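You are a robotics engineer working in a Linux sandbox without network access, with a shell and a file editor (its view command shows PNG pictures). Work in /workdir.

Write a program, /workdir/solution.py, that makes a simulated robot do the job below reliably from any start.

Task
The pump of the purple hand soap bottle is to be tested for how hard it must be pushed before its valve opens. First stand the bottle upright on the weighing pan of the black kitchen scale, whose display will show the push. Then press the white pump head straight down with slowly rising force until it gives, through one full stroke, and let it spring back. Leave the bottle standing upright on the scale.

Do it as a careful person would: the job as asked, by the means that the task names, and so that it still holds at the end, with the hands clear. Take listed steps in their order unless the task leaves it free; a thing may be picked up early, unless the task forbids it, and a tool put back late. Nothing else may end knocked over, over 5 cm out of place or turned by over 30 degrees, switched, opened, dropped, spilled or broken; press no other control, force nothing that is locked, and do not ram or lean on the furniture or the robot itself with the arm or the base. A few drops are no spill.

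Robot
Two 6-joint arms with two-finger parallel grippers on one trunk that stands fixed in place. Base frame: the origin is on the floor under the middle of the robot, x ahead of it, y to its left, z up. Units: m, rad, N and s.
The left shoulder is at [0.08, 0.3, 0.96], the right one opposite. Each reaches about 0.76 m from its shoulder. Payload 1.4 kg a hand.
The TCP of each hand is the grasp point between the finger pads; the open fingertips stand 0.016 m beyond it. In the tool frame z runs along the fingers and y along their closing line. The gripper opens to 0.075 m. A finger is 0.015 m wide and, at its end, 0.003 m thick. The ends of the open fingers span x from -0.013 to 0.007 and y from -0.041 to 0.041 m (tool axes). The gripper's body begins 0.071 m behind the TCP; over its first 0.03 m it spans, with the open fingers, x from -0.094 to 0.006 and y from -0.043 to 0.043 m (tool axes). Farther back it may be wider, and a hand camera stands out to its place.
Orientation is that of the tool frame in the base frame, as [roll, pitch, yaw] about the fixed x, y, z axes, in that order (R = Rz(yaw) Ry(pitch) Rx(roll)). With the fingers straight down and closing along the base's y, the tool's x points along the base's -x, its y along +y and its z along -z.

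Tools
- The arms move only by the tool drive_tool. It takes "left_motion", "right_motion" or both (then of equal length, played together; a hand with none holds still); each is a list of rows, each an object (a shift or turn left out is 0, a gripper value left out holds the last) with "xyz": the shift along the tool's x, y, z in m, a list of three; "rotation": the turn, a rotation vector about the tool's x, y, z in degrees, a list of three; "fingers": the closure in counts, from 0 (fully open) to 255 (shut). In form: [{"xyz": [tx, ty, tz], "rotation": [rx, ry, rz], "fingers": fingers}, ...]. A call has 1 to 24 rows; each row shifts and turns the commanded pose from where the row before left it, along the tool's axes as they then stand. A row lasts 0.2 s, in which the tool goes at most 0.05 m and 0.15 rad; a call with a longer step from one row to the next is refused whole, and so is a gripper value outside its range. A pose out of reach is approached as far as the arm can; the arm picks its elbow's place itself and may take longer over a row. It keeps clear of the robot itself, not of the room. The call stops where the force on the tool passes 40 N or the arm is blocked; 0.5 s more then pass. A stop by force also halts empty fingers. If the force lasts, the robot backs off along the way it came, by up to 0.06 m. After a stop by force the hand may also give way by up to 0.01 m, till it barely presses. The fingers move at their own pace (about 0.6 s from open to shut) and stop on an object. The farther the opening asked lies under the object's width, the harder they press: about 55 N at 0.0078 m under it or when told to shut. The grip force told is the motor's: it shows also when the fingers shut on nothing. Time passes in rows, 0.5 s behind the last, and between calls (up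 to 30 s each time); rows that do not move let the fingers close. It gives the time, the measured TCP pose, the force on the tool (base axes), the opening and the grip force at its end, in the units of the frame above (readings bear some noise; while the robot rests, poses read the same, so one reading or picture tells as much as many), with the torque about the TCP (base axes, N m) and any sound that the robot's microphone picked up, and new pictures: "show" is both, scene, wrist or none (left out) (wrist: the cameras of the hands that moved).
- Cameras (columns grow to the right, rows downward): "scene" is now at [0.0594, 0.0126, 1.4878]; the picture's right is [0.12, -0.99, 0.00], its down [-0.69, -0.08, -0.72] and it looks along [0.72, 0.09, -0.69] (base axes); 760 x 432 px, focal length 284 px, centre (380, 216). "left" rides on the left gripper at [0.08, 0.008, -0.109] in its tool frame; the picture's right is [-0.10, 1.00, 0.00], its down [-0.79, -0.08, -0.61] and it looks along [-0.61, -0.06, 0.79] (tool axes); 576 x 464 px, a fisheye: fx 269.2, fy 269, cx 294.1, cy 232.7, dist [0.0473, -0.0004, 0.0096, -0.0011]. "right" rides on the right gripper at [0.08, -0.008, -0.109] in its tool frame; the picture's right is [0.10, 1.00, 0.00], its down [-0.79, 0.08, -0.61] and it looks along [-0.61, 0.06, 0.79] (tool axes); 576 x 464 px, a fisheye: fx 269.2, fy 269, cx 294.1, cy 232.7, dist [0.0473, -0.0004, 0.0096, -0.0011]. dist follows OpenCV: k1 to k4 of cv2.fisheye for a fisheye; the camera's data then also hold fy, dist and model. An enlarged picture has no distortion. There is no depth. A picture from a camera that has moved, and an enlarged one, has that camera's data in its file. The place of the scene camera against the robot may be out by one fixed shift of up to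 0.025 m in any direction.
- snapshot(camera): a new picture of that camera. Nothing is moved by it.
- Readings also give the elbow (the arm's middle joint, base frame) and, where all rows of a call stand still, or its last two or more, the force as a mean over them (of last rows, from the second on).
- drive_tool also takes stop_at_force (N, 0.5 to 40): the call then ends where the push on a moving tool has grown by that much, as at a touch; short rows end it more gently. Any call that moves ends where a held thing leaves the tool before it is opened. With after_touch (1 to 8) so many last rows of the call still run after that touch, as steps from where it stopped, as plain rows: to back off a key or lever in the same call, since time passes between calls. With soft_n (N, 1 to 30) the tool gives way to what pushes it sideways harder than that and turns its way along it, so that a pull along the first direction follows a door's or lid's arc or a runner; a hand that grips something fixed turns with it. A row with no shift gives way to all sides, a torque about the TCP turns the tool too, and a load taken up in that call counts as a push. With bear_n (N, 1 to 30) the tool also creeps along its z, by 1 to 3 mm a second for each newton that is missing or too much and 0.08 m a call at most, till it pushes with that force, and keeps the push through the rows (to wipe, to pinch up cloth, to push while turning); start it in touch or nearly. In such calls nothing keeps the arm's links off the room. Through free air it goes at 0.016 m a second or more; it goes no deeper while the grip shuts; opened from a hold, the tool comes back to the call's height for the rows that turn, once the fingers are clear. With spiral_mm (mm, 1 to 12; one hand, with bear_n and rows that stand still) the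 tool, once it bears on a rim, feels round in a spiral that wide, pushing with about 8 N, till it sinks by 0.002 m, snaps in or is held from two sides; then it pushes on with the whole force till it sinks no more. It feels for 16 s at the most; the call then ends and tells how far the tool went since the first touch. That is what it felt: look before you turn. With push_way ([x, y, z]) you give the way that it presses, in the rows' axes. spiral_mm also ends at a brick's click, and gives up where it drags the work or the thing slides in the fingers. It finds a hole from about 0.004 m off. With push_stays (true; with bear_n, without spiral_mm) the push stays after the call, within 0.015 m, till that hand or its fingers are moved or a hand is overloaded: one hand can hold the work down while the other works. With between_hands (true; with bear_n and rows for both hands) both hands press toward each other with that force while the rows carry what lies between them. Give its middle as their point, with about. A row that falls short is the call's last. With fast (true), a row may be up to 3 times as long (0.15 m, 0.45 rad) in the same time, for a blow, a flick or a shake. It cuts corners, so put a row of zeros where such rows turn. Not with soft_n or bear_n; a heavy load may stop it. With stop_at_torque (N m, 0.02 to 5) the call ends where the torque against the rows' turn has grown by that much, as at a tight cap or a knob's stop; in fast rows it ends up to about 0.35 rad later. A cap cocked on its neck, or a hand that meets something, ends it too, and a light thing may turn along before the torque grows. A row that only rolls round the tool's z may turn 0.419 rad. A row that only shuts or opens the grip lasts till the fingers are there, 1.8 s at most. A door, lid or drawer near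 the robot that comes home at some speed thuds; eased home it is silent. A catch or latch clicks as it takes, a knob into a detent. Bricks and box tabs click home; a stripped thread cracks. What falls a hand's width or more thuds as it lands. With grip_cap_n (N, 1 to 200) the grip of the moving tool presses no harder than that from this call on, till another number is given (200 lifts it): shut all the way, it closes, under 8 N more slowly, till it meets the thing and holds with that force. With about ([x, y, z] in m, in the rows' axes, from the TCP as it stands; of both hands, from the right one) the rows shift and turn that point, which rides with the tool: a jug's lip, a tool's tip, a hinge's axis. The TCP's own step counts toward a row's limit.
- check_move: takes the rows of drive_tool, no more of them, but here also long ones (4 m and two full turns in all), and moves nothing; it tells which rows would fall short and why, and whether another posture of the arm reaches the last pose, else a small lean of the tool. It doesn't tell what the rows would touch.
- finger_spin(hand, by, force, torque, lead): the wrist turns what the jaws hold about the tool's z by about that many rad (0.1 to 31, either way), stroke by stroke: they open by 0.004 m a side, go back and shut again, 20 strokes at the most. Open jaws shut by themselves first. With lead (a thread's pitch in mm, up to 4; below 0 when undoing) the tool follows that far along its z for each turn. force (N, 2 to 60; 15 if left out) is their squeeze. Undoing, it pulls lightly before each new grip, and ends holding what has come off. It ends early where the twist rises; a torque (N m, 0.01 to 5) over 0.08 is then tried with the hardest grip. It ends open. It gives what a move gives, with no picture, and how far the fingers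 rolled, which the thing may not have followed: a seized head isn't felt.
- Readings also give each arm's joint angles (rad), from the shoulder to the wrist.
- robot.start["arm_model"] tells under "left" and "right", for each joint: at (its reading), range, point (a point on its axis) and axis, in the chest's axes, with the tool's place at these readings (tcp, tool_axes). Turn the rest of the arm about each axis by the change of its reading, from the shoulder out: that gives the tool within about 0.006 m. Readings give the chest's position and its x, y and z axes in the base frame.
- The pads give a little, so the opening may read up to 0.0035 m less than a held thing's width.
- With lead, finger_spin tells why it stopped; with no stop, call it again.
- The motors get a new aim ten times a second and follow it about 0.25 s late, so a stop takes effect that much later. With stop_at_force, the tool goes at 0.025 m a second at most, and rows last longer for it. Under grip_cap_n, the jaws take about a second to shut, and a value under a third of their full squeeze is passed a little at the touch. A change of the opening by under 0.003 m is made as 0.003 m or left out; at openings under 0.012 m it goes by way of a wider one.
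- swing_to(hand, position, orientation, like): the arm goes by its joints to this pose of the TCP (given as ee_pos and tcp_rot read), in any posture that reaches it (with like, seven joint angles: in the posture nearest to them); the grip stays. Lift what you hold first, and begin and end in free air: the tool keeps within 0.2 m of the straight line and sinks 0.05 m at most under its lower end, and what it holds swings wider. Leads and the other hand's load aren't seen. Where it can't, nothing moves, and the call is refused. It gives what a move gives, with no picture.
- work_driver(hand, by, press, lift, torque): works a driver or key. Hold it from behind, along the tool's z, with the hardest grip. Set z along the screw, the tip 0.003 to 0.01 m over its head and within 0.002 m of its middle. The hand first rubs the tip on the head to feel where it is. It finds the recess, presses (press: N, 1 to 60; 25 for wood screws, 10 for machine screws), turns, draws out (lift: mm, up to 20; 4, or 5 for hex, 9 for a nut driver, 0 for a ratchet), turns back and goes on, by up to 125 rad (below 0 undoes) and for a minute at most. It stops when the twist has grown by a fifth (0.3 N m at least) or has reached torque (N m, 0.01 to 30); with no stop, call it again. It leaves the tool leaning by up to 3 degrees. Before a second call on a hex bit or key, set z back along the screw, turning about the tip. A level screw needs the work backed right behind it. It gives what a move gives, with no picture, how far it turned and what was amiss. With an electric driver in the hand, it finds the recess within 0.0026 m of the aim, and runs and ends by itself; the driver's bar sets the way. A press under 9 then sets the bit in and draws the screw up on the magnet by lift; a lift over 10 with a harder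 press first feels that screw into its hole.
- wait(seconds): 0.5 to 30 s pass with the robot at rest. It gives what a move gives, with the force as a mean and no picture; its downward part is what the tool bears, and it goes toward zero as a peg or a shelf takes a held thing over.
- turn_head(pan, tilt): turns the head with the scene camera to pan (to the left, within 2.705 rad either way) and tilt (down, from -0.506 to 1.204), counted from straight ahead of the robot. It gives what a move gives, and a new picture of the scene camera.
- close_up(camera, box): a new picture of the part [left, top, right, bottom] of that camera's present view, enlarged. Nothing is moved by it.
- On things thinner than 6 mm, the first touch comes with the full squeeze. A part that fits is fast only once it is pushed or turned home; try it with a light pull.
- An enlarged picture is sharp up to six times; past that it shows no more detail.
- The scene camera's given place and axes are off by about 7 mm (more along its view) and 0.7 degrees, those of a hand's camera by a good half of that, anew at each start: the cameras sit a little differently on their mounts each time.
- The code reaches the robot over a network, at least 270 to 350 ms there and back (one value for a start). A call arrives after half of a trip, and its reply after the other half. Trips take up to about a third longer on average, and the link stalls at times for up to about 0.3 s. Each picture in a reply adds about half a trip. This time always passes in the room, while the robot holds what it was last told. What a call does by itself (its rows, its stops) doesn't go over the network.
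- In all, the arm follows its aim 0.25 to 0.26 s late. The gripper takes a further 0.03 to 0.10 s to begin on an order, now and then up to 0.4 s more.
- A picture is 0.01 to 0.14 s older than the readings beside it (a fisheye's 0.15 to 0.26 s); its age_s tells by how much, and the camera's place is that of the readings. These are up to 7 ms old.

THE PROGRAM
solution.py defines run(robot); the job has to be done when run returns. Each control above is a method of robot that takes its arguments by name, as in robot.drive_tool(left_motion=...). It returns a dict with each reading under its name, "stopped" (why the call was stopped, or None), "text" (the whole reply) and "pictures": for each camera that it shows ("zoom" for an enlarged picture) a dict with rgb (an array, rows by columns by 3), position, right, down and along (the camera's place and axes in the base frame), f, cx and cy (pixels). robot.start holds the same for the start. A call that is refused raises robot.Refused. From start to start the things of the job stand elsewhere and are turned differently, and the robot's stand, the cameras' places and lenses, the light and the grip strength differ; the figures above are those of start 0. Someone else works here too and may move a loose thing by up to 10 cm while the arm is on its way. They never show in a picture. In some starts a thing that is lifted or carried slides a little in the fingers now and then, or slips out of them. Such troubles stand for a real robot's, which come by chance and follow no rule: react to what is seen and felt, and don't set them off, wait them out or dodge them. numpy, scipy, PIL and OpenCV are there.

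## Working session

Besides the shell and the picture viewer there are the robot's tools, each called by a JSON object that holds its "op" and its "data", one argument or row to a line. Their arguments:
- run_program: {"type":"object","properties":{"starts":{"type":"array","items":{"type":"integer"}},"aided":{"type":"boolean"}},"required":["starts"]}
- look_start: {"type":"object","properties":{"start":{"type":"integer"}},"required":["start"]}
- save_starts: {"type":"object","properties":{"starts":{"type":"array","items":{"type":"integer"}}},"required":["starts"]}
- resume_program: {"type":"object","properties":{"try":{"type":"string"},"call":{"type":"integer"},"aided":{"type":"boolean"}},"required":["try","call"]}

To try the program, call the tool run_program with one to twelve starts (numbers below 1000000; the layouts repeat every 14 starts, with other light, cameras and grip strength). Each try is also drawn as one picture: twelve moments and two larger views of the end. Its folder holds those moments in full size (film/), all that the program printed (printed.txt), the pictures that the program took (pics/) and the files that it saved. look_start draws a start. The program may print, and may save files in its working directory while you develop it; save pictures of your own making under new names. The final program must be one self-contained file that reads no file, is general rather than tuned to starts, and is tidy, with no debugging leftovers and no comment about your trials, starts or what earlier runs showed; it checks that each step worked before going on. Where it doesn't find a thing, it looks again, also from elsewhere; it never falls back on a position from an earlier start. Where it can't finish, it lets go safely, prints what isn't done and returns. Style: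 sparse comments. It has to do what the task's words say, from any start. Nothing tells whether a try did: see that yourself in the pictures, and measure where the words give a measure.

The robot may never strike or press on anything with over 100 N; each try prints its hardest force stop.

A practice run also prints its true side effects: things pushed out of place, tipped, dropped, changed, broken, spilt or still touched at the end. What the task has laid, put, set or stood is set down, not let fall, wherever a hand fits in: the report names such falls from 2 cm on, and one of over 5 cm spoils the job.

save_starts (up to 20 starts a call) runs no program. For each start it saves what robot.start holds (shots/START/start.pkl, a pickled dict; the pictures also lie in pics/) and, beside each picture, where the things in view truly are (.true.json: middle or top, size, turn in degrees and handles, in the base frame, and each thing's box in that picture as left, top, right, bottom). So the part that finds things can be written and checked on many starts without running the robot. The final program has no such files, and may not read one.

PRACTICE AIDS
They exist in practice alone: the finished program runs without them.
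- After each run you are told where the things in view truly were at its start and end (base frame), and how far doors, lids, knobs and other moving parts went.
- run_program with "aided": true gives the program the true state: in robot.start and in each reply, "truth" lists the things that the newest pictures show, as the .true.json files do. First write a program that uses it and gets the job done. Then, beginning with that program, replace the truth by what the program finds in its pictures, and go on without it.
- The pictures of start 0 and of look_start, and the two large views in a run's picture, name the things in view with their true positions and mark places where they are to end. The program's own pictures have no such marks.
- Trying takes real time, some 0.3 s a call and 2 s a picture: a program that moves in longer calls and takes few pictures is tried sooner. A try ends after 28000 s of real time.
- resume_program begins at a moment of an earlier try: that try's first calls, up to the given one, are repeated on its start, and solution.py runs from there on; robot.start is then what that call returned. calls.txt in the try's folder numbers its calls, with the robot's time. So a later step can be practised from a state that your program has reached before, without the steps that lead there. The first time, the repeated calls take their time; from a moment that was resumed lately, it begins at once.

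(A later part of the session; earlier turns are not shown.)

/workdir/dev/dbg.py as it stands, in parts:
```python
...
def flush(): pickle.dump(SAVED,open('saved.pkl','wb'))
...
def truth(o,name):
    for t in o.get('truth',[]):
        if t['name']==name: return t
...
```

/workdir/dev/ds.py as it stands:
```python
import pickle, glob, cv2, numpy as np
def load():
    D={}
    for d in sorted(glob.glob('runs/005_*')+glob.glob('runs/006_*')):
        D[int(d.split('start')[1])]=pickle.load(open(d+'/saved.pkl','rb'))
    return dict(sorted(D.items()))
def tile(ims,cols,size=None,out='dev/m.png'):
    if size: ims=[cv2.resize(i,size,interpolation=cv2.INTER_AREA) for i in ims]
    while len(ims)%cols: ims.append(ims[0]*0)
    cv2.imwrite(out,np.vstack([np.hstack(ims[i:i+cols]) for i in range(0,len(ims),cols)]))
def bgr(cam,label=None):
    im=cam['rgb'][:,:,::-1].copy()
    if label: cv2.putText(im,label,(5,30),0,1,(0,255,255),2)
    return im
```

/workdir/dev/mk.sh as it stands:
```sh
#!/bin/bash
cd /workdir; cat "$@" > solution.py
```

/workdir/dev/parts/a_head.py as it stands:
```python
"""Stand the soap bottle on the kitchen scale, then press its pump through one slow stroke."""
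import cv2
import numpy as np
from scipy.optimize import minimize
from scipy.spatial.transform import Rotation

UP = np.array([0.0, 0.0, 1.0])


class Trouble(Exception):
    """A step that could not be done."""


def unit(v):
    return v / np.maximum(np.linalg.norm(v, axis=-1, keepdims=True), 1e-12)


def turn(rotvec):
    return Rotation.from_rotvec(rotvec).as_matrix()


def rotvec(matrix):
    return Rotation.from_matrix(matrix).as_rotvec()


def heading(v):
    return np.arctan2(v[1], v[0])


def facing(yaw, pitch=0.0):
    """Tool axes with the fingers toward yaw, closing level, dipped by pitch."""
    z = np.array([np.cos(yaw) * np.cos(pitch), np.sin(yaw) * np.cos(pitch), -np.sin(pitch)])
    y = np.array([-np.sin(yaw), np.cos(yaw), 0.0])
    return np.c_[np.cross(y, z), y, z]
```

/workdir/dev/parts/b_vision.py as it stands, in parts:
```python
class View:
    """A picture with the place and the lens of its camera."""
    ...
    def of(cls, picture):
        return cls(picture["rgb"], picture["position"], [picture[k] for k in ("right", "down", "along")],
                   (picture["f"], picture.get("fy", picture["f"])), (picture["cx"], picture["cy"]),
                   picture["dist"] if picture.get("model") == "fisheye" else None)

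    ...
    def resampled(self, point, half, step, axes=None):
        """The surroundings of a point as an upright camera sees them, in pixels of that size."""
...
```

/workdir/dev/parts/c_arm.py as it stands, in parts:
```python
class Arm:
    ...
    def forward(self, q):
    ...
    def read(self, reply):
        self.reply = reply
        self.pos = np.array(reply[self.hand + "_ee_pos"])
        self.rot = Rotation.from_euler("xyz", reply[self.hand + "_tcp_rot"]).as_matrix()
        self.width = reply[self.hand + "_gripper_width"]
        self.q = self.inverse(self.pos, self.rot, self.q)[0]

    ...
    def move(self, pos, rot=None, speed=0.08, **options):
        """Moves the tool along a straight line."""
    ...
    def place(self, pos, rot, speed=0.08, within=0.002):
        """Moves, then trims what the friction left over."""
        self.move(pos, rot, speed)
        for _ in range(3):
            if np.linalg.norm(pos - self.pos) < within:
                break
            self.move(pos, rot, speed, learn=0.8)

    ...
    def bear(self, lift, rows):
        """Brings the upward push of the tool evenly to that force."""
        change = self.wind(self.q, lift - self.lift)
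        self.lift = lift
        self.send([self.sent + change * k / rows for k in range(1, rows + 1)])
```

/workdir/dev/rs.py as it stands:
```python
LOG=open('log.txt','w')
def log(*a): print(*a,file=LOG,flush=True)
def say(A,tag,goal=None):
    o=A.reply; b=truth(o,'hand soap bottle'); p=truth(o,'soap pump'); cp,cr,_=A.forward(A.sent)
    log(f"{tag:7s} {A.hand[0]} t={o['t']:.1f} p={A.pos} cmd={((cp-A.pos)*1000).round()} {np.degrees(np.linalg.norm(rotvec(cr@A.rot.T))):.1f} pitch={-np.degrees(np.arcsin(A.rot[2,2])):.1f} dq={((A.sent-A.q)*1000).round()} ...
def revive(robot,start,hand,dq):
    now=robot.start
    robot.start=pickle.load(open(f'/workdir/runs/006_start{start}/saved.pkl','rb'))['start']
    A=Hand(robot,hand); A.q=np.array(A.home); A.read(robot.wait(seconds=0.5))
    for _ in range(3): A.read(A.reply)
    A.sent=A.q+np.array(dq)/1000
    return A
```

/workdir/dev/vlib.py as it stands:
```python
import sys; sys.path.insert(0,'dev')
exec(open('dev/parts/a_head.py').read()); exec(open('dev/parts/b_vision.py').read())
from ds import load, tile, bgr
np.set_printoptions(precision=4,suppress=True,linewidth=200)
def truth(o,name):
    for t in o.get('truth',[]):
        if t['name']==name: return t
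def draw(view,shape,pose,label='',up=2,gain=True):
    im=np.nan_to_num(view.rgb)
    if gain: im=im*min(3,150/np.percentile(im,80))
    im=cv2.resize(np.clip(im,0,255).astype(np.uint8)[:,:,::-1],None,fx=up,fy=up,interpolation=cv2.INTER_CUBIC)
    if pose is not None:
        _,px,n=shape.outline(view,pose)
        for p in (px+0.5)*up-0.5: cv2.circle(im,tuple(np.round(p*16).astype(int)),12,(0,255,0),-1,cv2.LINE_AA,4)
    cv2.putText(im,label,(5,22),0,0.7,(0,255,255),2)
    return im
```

```bash
cd /workdir && cat runs/015_start10/log.txt | cut -c1-220; python3 - <<'E'
import sys; sys.path.insert(0,'dev')
from ds import *
d=pickle.load(open('runs/015_start10/saved.pkl','rb'))
tile([bgr(o['pictures']['zoom'],k) for k,o in d.items()],7,size=(240,240))
E
```

```text
go      l t=82.1 p=[0.6128 0.2679 1.1533] cmd=[ 2. -1. -6.] 0.5 pitch=6.1 dq=[ 2. 10.  5. -7.  4. -1.] L=0.0 F=[0.4, 0.9, 1.3] | ([0.614, 0.269, 1.015], 0) -0.0
look [0.6186 0.2698 1.0891] 0.69 [ 0.0181 -0.0048  0.9998]
pre     l t=91.3 p=[0.601  0.3023 1.1722] cmd=[ 1.  3. -1.] 0.2 pitch=2.7 dq=[ -6.  12. -16.  11.  -9.  -8.] L=0.0 F=[-4.9, -1.0, -1.9] | ([0.614, 0.269, 1.015], 0) -0.0
look [0.6189 0.266  1.0895] 0.6 [0.0006 0.0206 0.9998]
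pre     l t=96.6 p=[0.6158 0.2755 1.1646] cmd=[-3. -1.  3.] 0.5 pitch=2.7 dq=[  2. -18.  12.  11.   8. -12.] L=0.0 F=[9.4, 3.8, 3.8] | ([0.614, 0.269, 1.015], 0) -0.0
look [0.6186 0.2672 1.0891] 0.69 [ 0.0146 -0.0019  0.9999]
pre     l t=100.3 p=[0.6142 0.2734 1.1555] cmd=[-2. -3. 10.] 1.3 pitch=3.0 dq=[  6. -18.  -0.  -3.   8.  -1.] L=0.0 F=[-0.2, 1.1, -1.5] | ([0.614, 0.269, 1.015], 0) -0.0
[-0.2357  0.55    1.1214  0.0629  0.3277 -0.1488] [-0.     -0.5126 -0.3746 -0.1248 -0.0253  0.0002]
press   l t=102.7 p=[0.6129 0.2734 1.1504] cmd=[ 0. -3.  1.] 0.1 pitch=3.5 dq=[ 6. -1. -6. 11.  6. -4.] L=-2.0 F=[2.8, 1.3, 1.0] | ([0.614, 0.269, 1.015], 0) 0.0002
   see [-0.1 -0.8 -0. ] 0.74 [0.0125 0.0083 0.9999] 0.3
press   l t=105.4 p=[0.6129 0.2729 1.1493] cmd=[ 1. -2. -4.] 1.2 pitch=3.7 dq=[ 4.  5.  1. 11.  7.  4.] L=-3.0 F=[-0.4, 0.2, 0.6] | ([0.614, 0.269, 1.015], 0) 0.0008
   see [-0.1 -0.7 -0.2] 0.77 [0.0135 0.0066 0.9999] 0.8
press   l t=108.2 p=[0.6136 0.2713 1.1484] cmd=[  0.   0. -10.] 2.2 pitch=3.7 dq=[ 1. 10.  3. 29.  5. -4.] L=-4.0 F=[-2.0, 0.0, 0.3] | ([0.614, 0.269, 1.015], 0) 0.0015
   see [ 0.3 -0.7 -0.7] 0.8 [0.0146 0.0085 0.9999] 1.6
press   l t=110.8 p=[0.6131 0.2714 1.1484] cmd=[  1.   0. -17.] 3.1 pitch=4.1 dq=[ 1. 15. 21. 10.  5.  9.] L=-5.0 F=[1.9, 0.8, 3.3] | ([0.614, 0.269, 1.015], 0) 0.0015
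   see [-0.5  1.5 -1.4] 0.73 [0.0052 0.0094 0.9999] 2.5
press   l t=113.6 p=[0.6138 0.2714 1.1472] cmd=[  1.   0. -22.] 4.3 pitch=4.0 dq=[ 0. 21. 17. 37.  6. -0.] L=-6.0 F=[5.5, 1.8, 6.0] | ([0.614, 0.269, 1.015], 0) 0.0027
   see [-0.   0.7 -1.2] 0.73 [0.0131 0.0075 0.9999] 3.1
press   l t=116.3 p=[0.6139 0.2714 1.1462] cmd=[  1.   1. -28.] 5.4 pitch=4.1 dq=[-0. 27. 22. 45.  8.  0.] L=-7.0 F=[1.6, 0.1, 4.3] | ([0.614, 0.269, 1.015], 0) 0.0032
   see [-0.2  1.  -1.7] 0.71 [0.01   0.0087 0.9999] 3.8
press   l t=119.1 p=[0.6141 0.2716 1.1446] cmd=[  1.   1. -33.] 6.1 pitch=4.4 dq=[ 0. 29. 33. 45. 10. -1.] L=-8.0 F=[1.5, -0.9, 4.8] | ([0.614, 0.269, 1.015], 0) 0.0046
   see [ 0.2  0.  -1.4] 0.82 [0.016  0.0063 0.9999] 4.6
press   l t=121.9 p=[0.6143 0.2714 1.1427] cmd=[  1.   1. -38.] 7.5 pitch=4.2 dq=[ 0. 36. 25. 77. 16. -8.] L=-9.0 F=[6.9, 2.4, 7.8] | ([0.614, 0.269, 1.015], 0) 0.0063
   see [ 0.6  0.3 -1.6] 0.75 [0.0168 0.0065 0.9998] 6.9
press   l t=124.6 p=[0.6143 0.2713 1.1417] cmd=[  0.   1. -43.] 9.0 pitch=4.2 dq=[-0. 42. 26. 90. 19. -3.] L=-10.0 F=[-3.1, -0.3, 3.9] | ([0.614, 0.269, 1.015], 0) 0.0067
   see [ 0.6 -0.  -1.9] 0.78 [0.0172 0.0045 0.9998] 6.8
press   l t=127.3 p=[0.6139 0.2714 1.1404] cmd=[  1.   2. -48.] 10.1 pitch=4.3 dq=[  0.  49.  27. 100.  23.  -3.] L=-11.0 F=[1.6, 0.7, 7.5] | ([0.614, 0.269, 1.015], 0) 0.008
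   see [ 0.3  0.2 -2.4] 0.77 [0.0185 0.0049 0.9998] 8.1
press   l t=130.2 p=[0.6142 0.2714 1.1392] cmd=[ -0.   2. -54.] 11.1 pitch=4.5 dq=[ -0.  55.  33. 105.  22.   0.] L=-12.0 F=[-0.9, -0.6, 8.0] | ([0.614, 0.269, 1.015], 0) 0.0089
   see [ 0.3  0.1 -2.5] 0.84 [0.0209 0.0035 0.9998] 8.9
press   l t=132.9 p=[0.6143 0.2716 1.1387] cmd=[ -1.   2. -60.] 12.1 pitch=4.5 dq=[ -0.  61.  35. 121.  24.  -9.] L=-13.0 F=[0.6, -0.3, 9.1] | ([0.614, 0.269, 1.015], 0) 0.0093
   see [ 0.7  0.1 -2.7] 0.83 [0.0232 0.0065 0.9997] 9.4
press   l t=135.7 p=[0.6143 0.2711 1.1368] cmd=[ -1.   2. -65.] 13.1 pitch=4.7 dq=[ -1.  64.  42. 126.  29.  -7.] L=-14.0 F=[-1.9, -0.7, 7.9] | ([0.614, 0.269, 1.015], 0) 0.0109
   see [ 0.7 -0.2 -2.7] 0.85 [0.0222 0.0057 0.9997] 10.9
press   l t=138.4 p=[0.6148 0.2715 1.1354] cmd=[ -2.   2. -70.] 14.1 pitch=4.8 dq=[ -1.  69.  47. 134.  30.  -7.] L=-15.0 F=[-3.2, -1.3, 8.9] | ([0.614, 0.269, 1.015], 0) 0.0121
   see [ 1.1 -0.1 -3.2] 0.85 [0.0217 0.0087 0.9997] 12.2
press   l t=141.0 p=[0.6145 0.2715 1.1344] cmd=[ -3.   2. -75.] 15.3 pitch=4.9 dq=[ -0.  73.  54. 140.  36.  -3.] L=-16.0 F=[0.6, 0.6, 10.6] | ([0.614, 0.269, 1.015], 0) 0.013
   see [ 0.6 -0.4 -3.4] 0.83 [0.0249 0.0083 0.9997] 13.1
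press   l t=143.8 p=[0.6147 0.2719 1.134 ] cmd=[ -4.   2. -81.] 16.5 pitch=4.8 dq=[  0.  81.  52. 163.  38. -11.] L=-17.0 F=[-0.6, -0.2, 11.5] | ([0.614, 0.269, 1.015], 0) 0.013
   see [ 0.6  0.4 -3.8] 0.82 [0.0258 0.0098 0.9996] 13.0
press   l t=146.4 p=[0.6144 0.2716 1.1331] cmd=[ -4.   2. -87.] 17.7 pitch=5.0 dq=[ -0.  84.  63. 160.  45.  -3.] L=-18.0 F=[-3.2, -0.8, 11.8] | ([0.614, 0.269, 1.015], 0) 0.013
   see [ 0.4 -0.5 -4.4] 0.81 [0.0296 0.012  0.9995] 13.1
press   l t=149.1 p=[0.6148 0.2715 1.1328] cmd=[ -6.   2. -93.] 19.3 pitch=4.9 dq=[ -0.  91.  63. 182.  49.  -3.] L=-19.0 F=[1.0, 0.4, 15.8] | ([0.614, 0.269, 1.015], 0) 0.013
   see [ 0.3  0.1 -4.9] 0.83 [0.0341 0.0072 0.9994] 12.9
press   l t=151.8 p=[0.6146 0.2715 1.1327] cmd=[ -7.   2. -99.] 20.8 pitch=4.6 dq=[  0. 101.  55. 216.  54. -15.] L=-20.0 F=[-0.9, 0.0, 14.3] | ([0.614, 0.269, 1.015], 0) 0.013
   see [ 0.2 -0.1 -4.9] 0.83 [0.0321 0.0098 0.9994] 13.0
press   l t=154.5 p=[0.6148 0.2727 1.1321] cmd=[  -8.    1. -105.] 21.9 pitch=4.8 dq=[  2. 106.  65. 219.  56. -12.] L=-21.0 F=[-4.4, -1.6, 13.0] | ([0.614, 0.269, 1.015], 0) 0.013
   see [ 0.4  0.  -5.5] 0.84 [0.0325 0.0109 0.9994] 13.0
press   l t=157.2 p=[0.6147 0.2721 1.1323] cmd=[  -9.    2. -111.] 22.8 pitch=4.9 dq=[  1. 110.  77. 218.  60. -12.] L=-22.0 F=[-1.8, -0.3, 15.3] | ([0.614, 0.269, 1.015], 0) 0.013
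   see [ 0.3  0.1 -5.5] 0.85 [0.0341 0.0086 0.9994] 13.0
press   l t=159.9 p=[0.6146 0.272  1.1313] cmd=[ -11.    2. -117.] 24.3 pitch=5.0 dq=[  1. 114.  83. 226.  67.  -5.] L=-23.0 F=[1.0, 0.1, 17.0] | ([0.614, 0.269, 1.015], 0) 0.013
   see [ 0.2 -0.3 -6.5] 0.85 [0.0392 0.0089 0.9992] 12.9
```

View /workdir/dev/m.png

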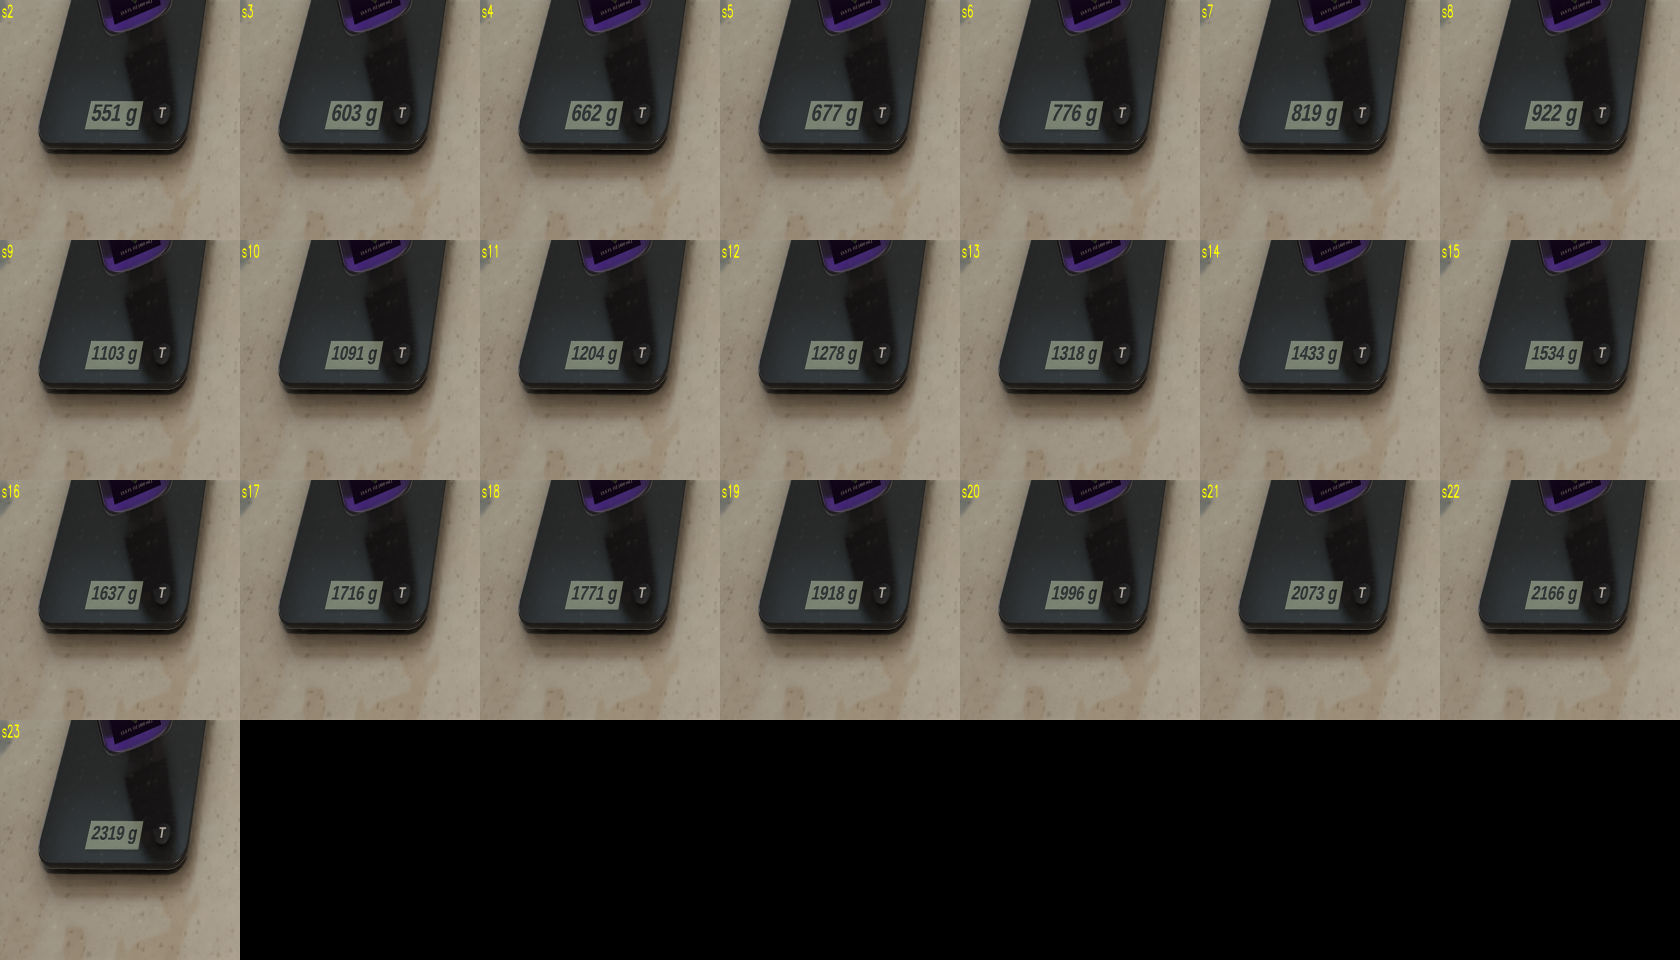

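```bash
cd /workdir && cat > dev/e6.py <<'E'
def run(robot):
  try:
    A=revive(robot,10,'left',[2,10,5,-7,4,-1]); say(A,'go'); A.offset=np.array([0.0016,-0.0032,-0.0026])
    g=np.array([0.6205,0.2675,1.088])
    for yaw,back in ((-48,0.008),(-38,0.008),(-25,0.008),(-3,-0.02),(-3,0.008)):
        A.move(A.pos+0.015*UP)
        R=facing(np.radians(yaw),0.05); z=facing(np.radians(yaw))[:,2]
        A.place(g-back*z+0.075*UP,R); A.place(g-back*z+0.066*UP,R)
        log('yaw',yaw,A.q,A.forward(A.q)[2][2])
        try:
          for L in [5]+list(np.arange(6,24,0.75)):
            A.bear(-L,5 if L==5 else 1); cp,cr,_=A.forward(A.sent)
            log(f"L={L:.1f} off={np.linalg.norm(cp-A.pos)*1000:.0f} rv={np.degrees(rotvec(A.rot.T@cr)).round(1)} tilt={np.degrees(np.arccos(cr[:,2]@A.rot[:,2])):.1f} dq={((A.sent-A.q)*1000).round()} F={A.reply['left_contact_force']} T={A.reply['left_wrist_torque']} s={truth(A.reply,'soap pump')['now']}")
          A.bear(0,10)
        except Trouble as e:
            log(e); A.read(robot.drive_tool(left_motion=[{"xyz":(A.rot.T@UP*0.01).tolist()}]*3)); A.sent=A.q+np.array([0,-5,5,-5,0,0])/1000
  finally: flush()
E
dev/mk.sh dev/parts/{a_head,b_vision,c_arm,d_hand}.py dev/dbg.py dev/rs.py dev/e6.py
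```

```text
(no output)
```

{"op": "resume_program", "data": {
  "try": "007_start10",
  "call": 47,
  "aided": true
}}

```text
start 10: the program ran to its end; ended at 194 s after 85 calls; force stops 0; side effects: spilled 6 ml or g; something was spilt; picture: runs/016_start10/film.png
truly, at the start (base frame, m): hand soap bottle middle [0.6, 0.052, 0.997], turned -90.0 degrees; kitchen scale pan top [0.618, 0.272, 0.932], turned -90.0 degrees; soap pump middle [0.603, 0.044, 1.121], slid to -0.0 (shut 0.0, open 0.013); kitchen scale tare button middle [0.514, 0.217, 0.933], slid to -0.0 (shut 0.0, open 0.002); disposal switch middle [0.318, -0.42, 0.78], turned to -6.0 degrees (shut -6.0, open 6.0); kitchen scale middle [0.6, 0.272, 0.923], turned -90.0 degrees; soap pump collar middle [0.6, 0.052, 1.009], turned -90.0 degrees
truly, at the end (base frame, m): hand soap bottle middle [0.614, 0.27, 1.015], turned -69.0 degrees; kitchen scale pan top [0.618, 0.272, 0.932], turned -90.0 degrees; soap pump middle [0.619, 0.263, 1.139], slid to -0.0 (shut 0.0, open 0.013); soap pump collar middle [0.614, 0.27, 1.027], turned -69.0 degrees; kitchen scale middle [0.6, 0.272, 0.923], turned -90.0 degrees; kitchen scale tare button middle [0.514, 0.217, 0.933], slid to -0.0 (shut 0.0, open 0.002); disposal switch middle [0.318, -0.42, 0.78], turned to -6.0 degrees (shut -6.0, open 6.0); spray button middle [0.664, -0.633, 1.156], slid to -0.0 (shut 0.0, open 0.003)
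truly, parts that move: soap pump slides from 0 (shut) to 13 (open) mm: -0 at the start, -0 to 13 on the way, -0 at the end; kitchen scale tare button slides from 0 (shut) to 2 (open) mm: -0 at the start, -0 to -0 on the way, -0 at the end; disposal switch turns from -6 (shut) to 6 (open) degrees: -6 at the start, -6 to -6 on the way, -6 at the end; spray button slides from 0 (shut) to 3 (open) mm: -0 at the start, -0 to -0 on the way, -0 at the end
```

```bash
cd /workdir && grep -B3 -E "^the |^yaw" runs/016_start10/log.txt | cut -c1-200; tail -3 runs/016_start10/log.txt | cut -c1-200
```

```text
go      l t=82.1 p=[0.6128 0.2679 1.1533] cmd=[ 2. -1. -6.] 0.5 pitch=6.1 dq=[ 2. 10.  5. -7.  4. -1.] L=0.0 F=[0.4, 0.9, 1.3] | ([0.614, 0.269, 1.015], 0) -0.0
yaw -48 [-0.2134  0.4316  1.3273 -0.0839  0.5204 -0.0888] [-0.     -0.517  -0.4066 -0.1546 -0.0148  0.    ]
--
L=15.0 off=90 rv=[ -0.5  10.1 -15.9] tilt=10.0 dq=[ -3.  79.  49. 209.  21.  -9.] F=[2.0, 0.0, 12.1] T=[-0.11, -0.11, 0.07] s=0.013
L=15.8 off=96 rv=[ -0.6  10.7 -17. ] tilt=10.7 dq=[ -3.  82.  52. 222.  24.  -8.] F=[1.9, 0.2, 11.8] T=[-0.12, -0.12, 0.09] s=0.013
L=16.5 off=101 rv=[ -0.6  11.3 -17.8] tilt=11.3 dq=[ -2.  88.  54. 235.  26. -11.] F=[1.4, 0.7, 14.0] T=[-0.08, -0.12, 0.04] s=0.013
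the left arm was stopped: stopped in row 1 (left hand): the arm was blocked (hand on something outside); the commanded pose is now the measured one
yaw -38 [-0.1698  0.3264  1.4739 -0.1616  0.7372 -0.0538] [-0.     -0.521  -0.4364 -0.1841 -0.0083 -0.0002]
--
L=11.2 off=76 rv=[  0.4   9.9 -10.5] tilt=9.9 dq=[ -0.  45.  63. 148.   2.  -5.] F=[1.0, 0.2, 9.6] T=[-0.07, -0.08, 0.01] s=0.0089
L=12.0 off=81 rv=[  0.2  10.5 -11.2] tilt=10.5 dq=[ -0.  47.  69. 156.   5.  -5.] F=[-2.7, -1.2, 6.9] T=[-0.09, -0.17, 0.02] s=0.0102
L=12.8 off=86 rv=[  0.3  11.4 -12. ] tilt=11.3 dq=[  1.  52.  71. 170.   6.  -6.] F=[-1.0, 0.0, 8.4] T=[-0.02, -0.13, 0.05] s=0.0106
the left arm was stopped: stopped in row 1 (left hand): the arm was blocked (hand on something outside); the commanded pose is now the measured one
yaw -25 [-0.0986  0.2313  1.6044 -0.2059  1.0326 -0.0279] [-0.     -0.5272 -0.4666 -0.2145 -0.005   0.0001]
--
L=8.2 off=67 rv=[ 0.4 10.5 -5.7] tilt=10.5 dq=[  5.  20.  64. 127.   4.  -5.] F=[-1.6, -0.1, 5.5] T=[-0.05, -0.14, 0.07] s=0.0068
L=9.0 off=74 rv=[ 0.3 11.5 -6.3] tilt=11.5 dq=[  3.  24.  69. 139.   4.  -5.] F=[2.7, 0.4, 8.2] T=[-0.06, -0.06, 0.0] s=0.0076
L=9.8 off=81 rv=[ 0.3 12.6 -7. ] tilt=12.6 dq=[  4.  29.  72. 152.   5.  -5.] F=[1.6, -0.4, 7.2] T=[0.05, -0.14, 0.03] s=0.0083
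the left arm was stopped: stopped in row 1 (left hand): the arm was blocked (hand on something outside); the commanded pose is now the measured one
yaw -3 [ 0.0589  0.2687  1.5607 -0.2119  1.5776 -0.0001] [-0.     -0.5603 -0.4902 -0.238   0.0001 -0.0001]
--
L=7.5 off=61 rv=[-0.2 10.4  0.3] tilt=10.4 dq=[ -4.  24.  43. 114.   1.  -5.] F=[1.4, 0.1, 5.2] T=[-0.05, 0.01, 0.01] s=0.0055
L=8.2 off=69 rv=[-0.2 11.9  0.3] tilt=11.9 dq=[ -2.  29.  46. 133.   1.  -5.] F=[-0.6, -0.6, 4.2] T=[-0.07, -0.09, 0.05] s=0.006
L=9.0 off=77 rv=[-0.3 13.2  0.4] tilt=13.2 dq=[ -1.  34.  51. 147.   4.  -5.] F=[3.1, -0.7, 6.2] T=[-0.04, 0.02, 0.02] s=0.0067
the left arm was stopped: stopped in row 1 (left hand): the arm was blocked (hand on something outside); the commanded pose is now the measured one
yaw -3 [ 0.0583  0.168   1.6888 -0.2394  1.5801 -0.0033] [-0.     -0.5341 -0.49   -0.238   0.0001 -0.0002]
--
L=6.0 off=63 rv=[-0.1 10.5 -0.1] tilt=10.5 dq=[  5.  28.  47. 108.   7.   4.] F=[-3.4, -0.4, 3.5] T=[-0.01, -0.15, 0.02] s=0.005
L=6.8 off=70 rv=[-0.2 11.9 -0.1] tilt=11.9 dq=[  3.  32.  49. 127.   6.   4.] F=[-2.2, -0.7, 5.2] T=[-0.02, -0.11, 0.0] s=0.0061
L=7.5 off=78 rv=[-0.2 13.3 -0.1] tilt=13.3 dq=[  6.  38.  52. 143.   9.   4.] F=[2.4, -1.5, 8.7] T=[0.0, -0.02, 0.01] s=0.0071
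the left arm was stopped: stopped in row 1 (left hand): the arm was blocked (hand on something outside); the commanded pose is now the measured one
L=6.8 off=70 rv=[-0.2 11.9 -0.1] tilt=11.9 dq=[  3.  32.  49. 127.   6.   4.] F=[-2.2, -0.7, 5.2] T=[-0.02, -0.11, 0.0] s=0.0061
L=7.5 off=78 rv=[-0.2 13.3 -0.1] tilt=13.3 dq=[  6.  38.  52. 143.   9.   4.] F=[2.4, -1.5, 8.7] T=[0.0, -0.02, 0.01] s=0.0071
the left arm was stopped: stopped in row 1 (left hand): the arm was blocked (hand on something outside); the commanded pose is now the measured one
```

```bash
cd /workdir && cat > dev/v1.py <<'E'
import sys; sys.path.insert(0,'dev')
from ds import *
D=load()
tile([bgr(D[s][k]['pictures']['zoom'],f'{s}') for k in ('bottle','scale') for s in (1,2,3,4,6,8,9,12)],4,size=(480,480))
print(D[1]['bottle']['pictures']['zoom']['rgb'].shape,D[1]['bottle']['pictures']['zoom']['f'])
E
python3 dev/v1.py
```

```text
(432, 760, 3) 1131.4
```

View /workdir/dev/m.png

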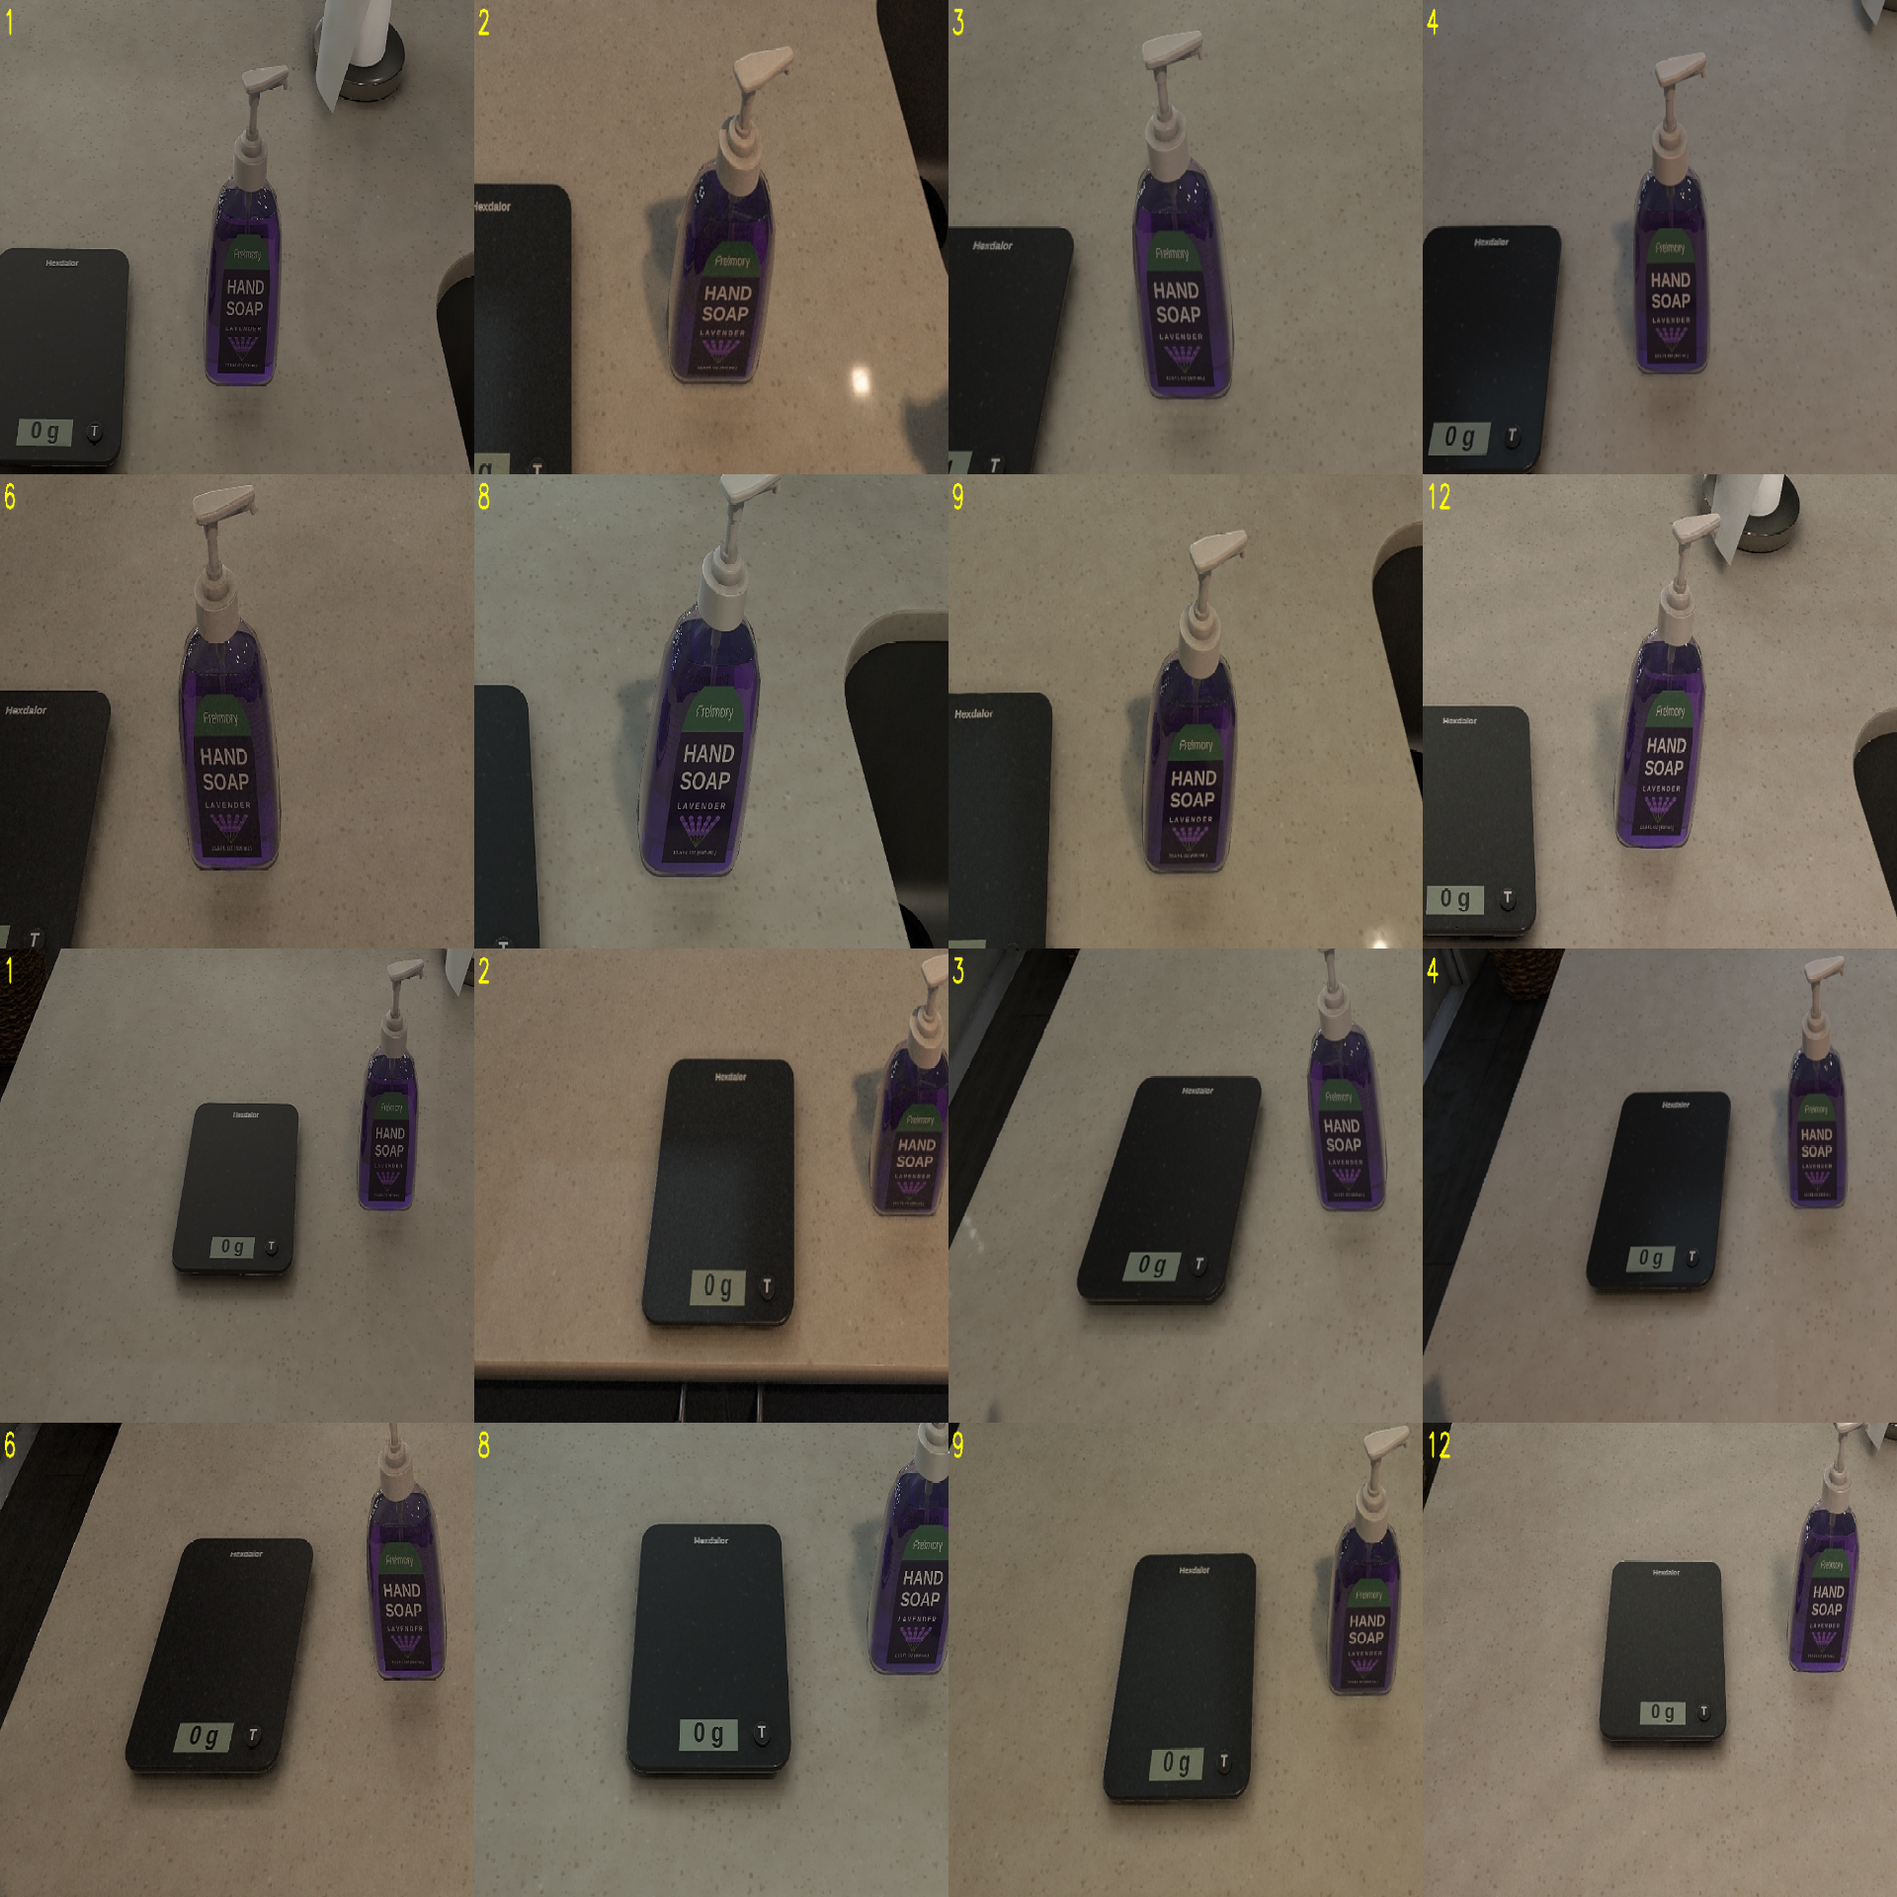

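```bash
cd /workdir && cat > dev/v7.py <<'E'
exec(open('dev/vlib.py').read())
D=load(); ims=[]
DOWN=np.array([[0,-1.,0],[-1,0,0],[0,0,-1]])
for s in (2,3,9):
    c=np.array(truth(D[s]['scene'],'kitchen scale')['centre']); c[2]=0.932
    v=View.of(D[s]['scale']['pictures']['zoom']).resampled(c,0.16,0.0005,DOWN)
    ims.append(draw(v,None,None,str(s),up=1))
for s in (2,3,12):
    c=np.array(truth(D[s]['scene'],'hand soap bottle')['centre'])
    v=View.of(D[s]['bottle']['pictures']['zoom']).resampled(c,0.096,0.0003)
    ims.append(draw(v,None,None,str(s),up=1))
tile(ims,3,size=(641,641))
E
python3 dev/v7.py
```

```text
(no output)
```

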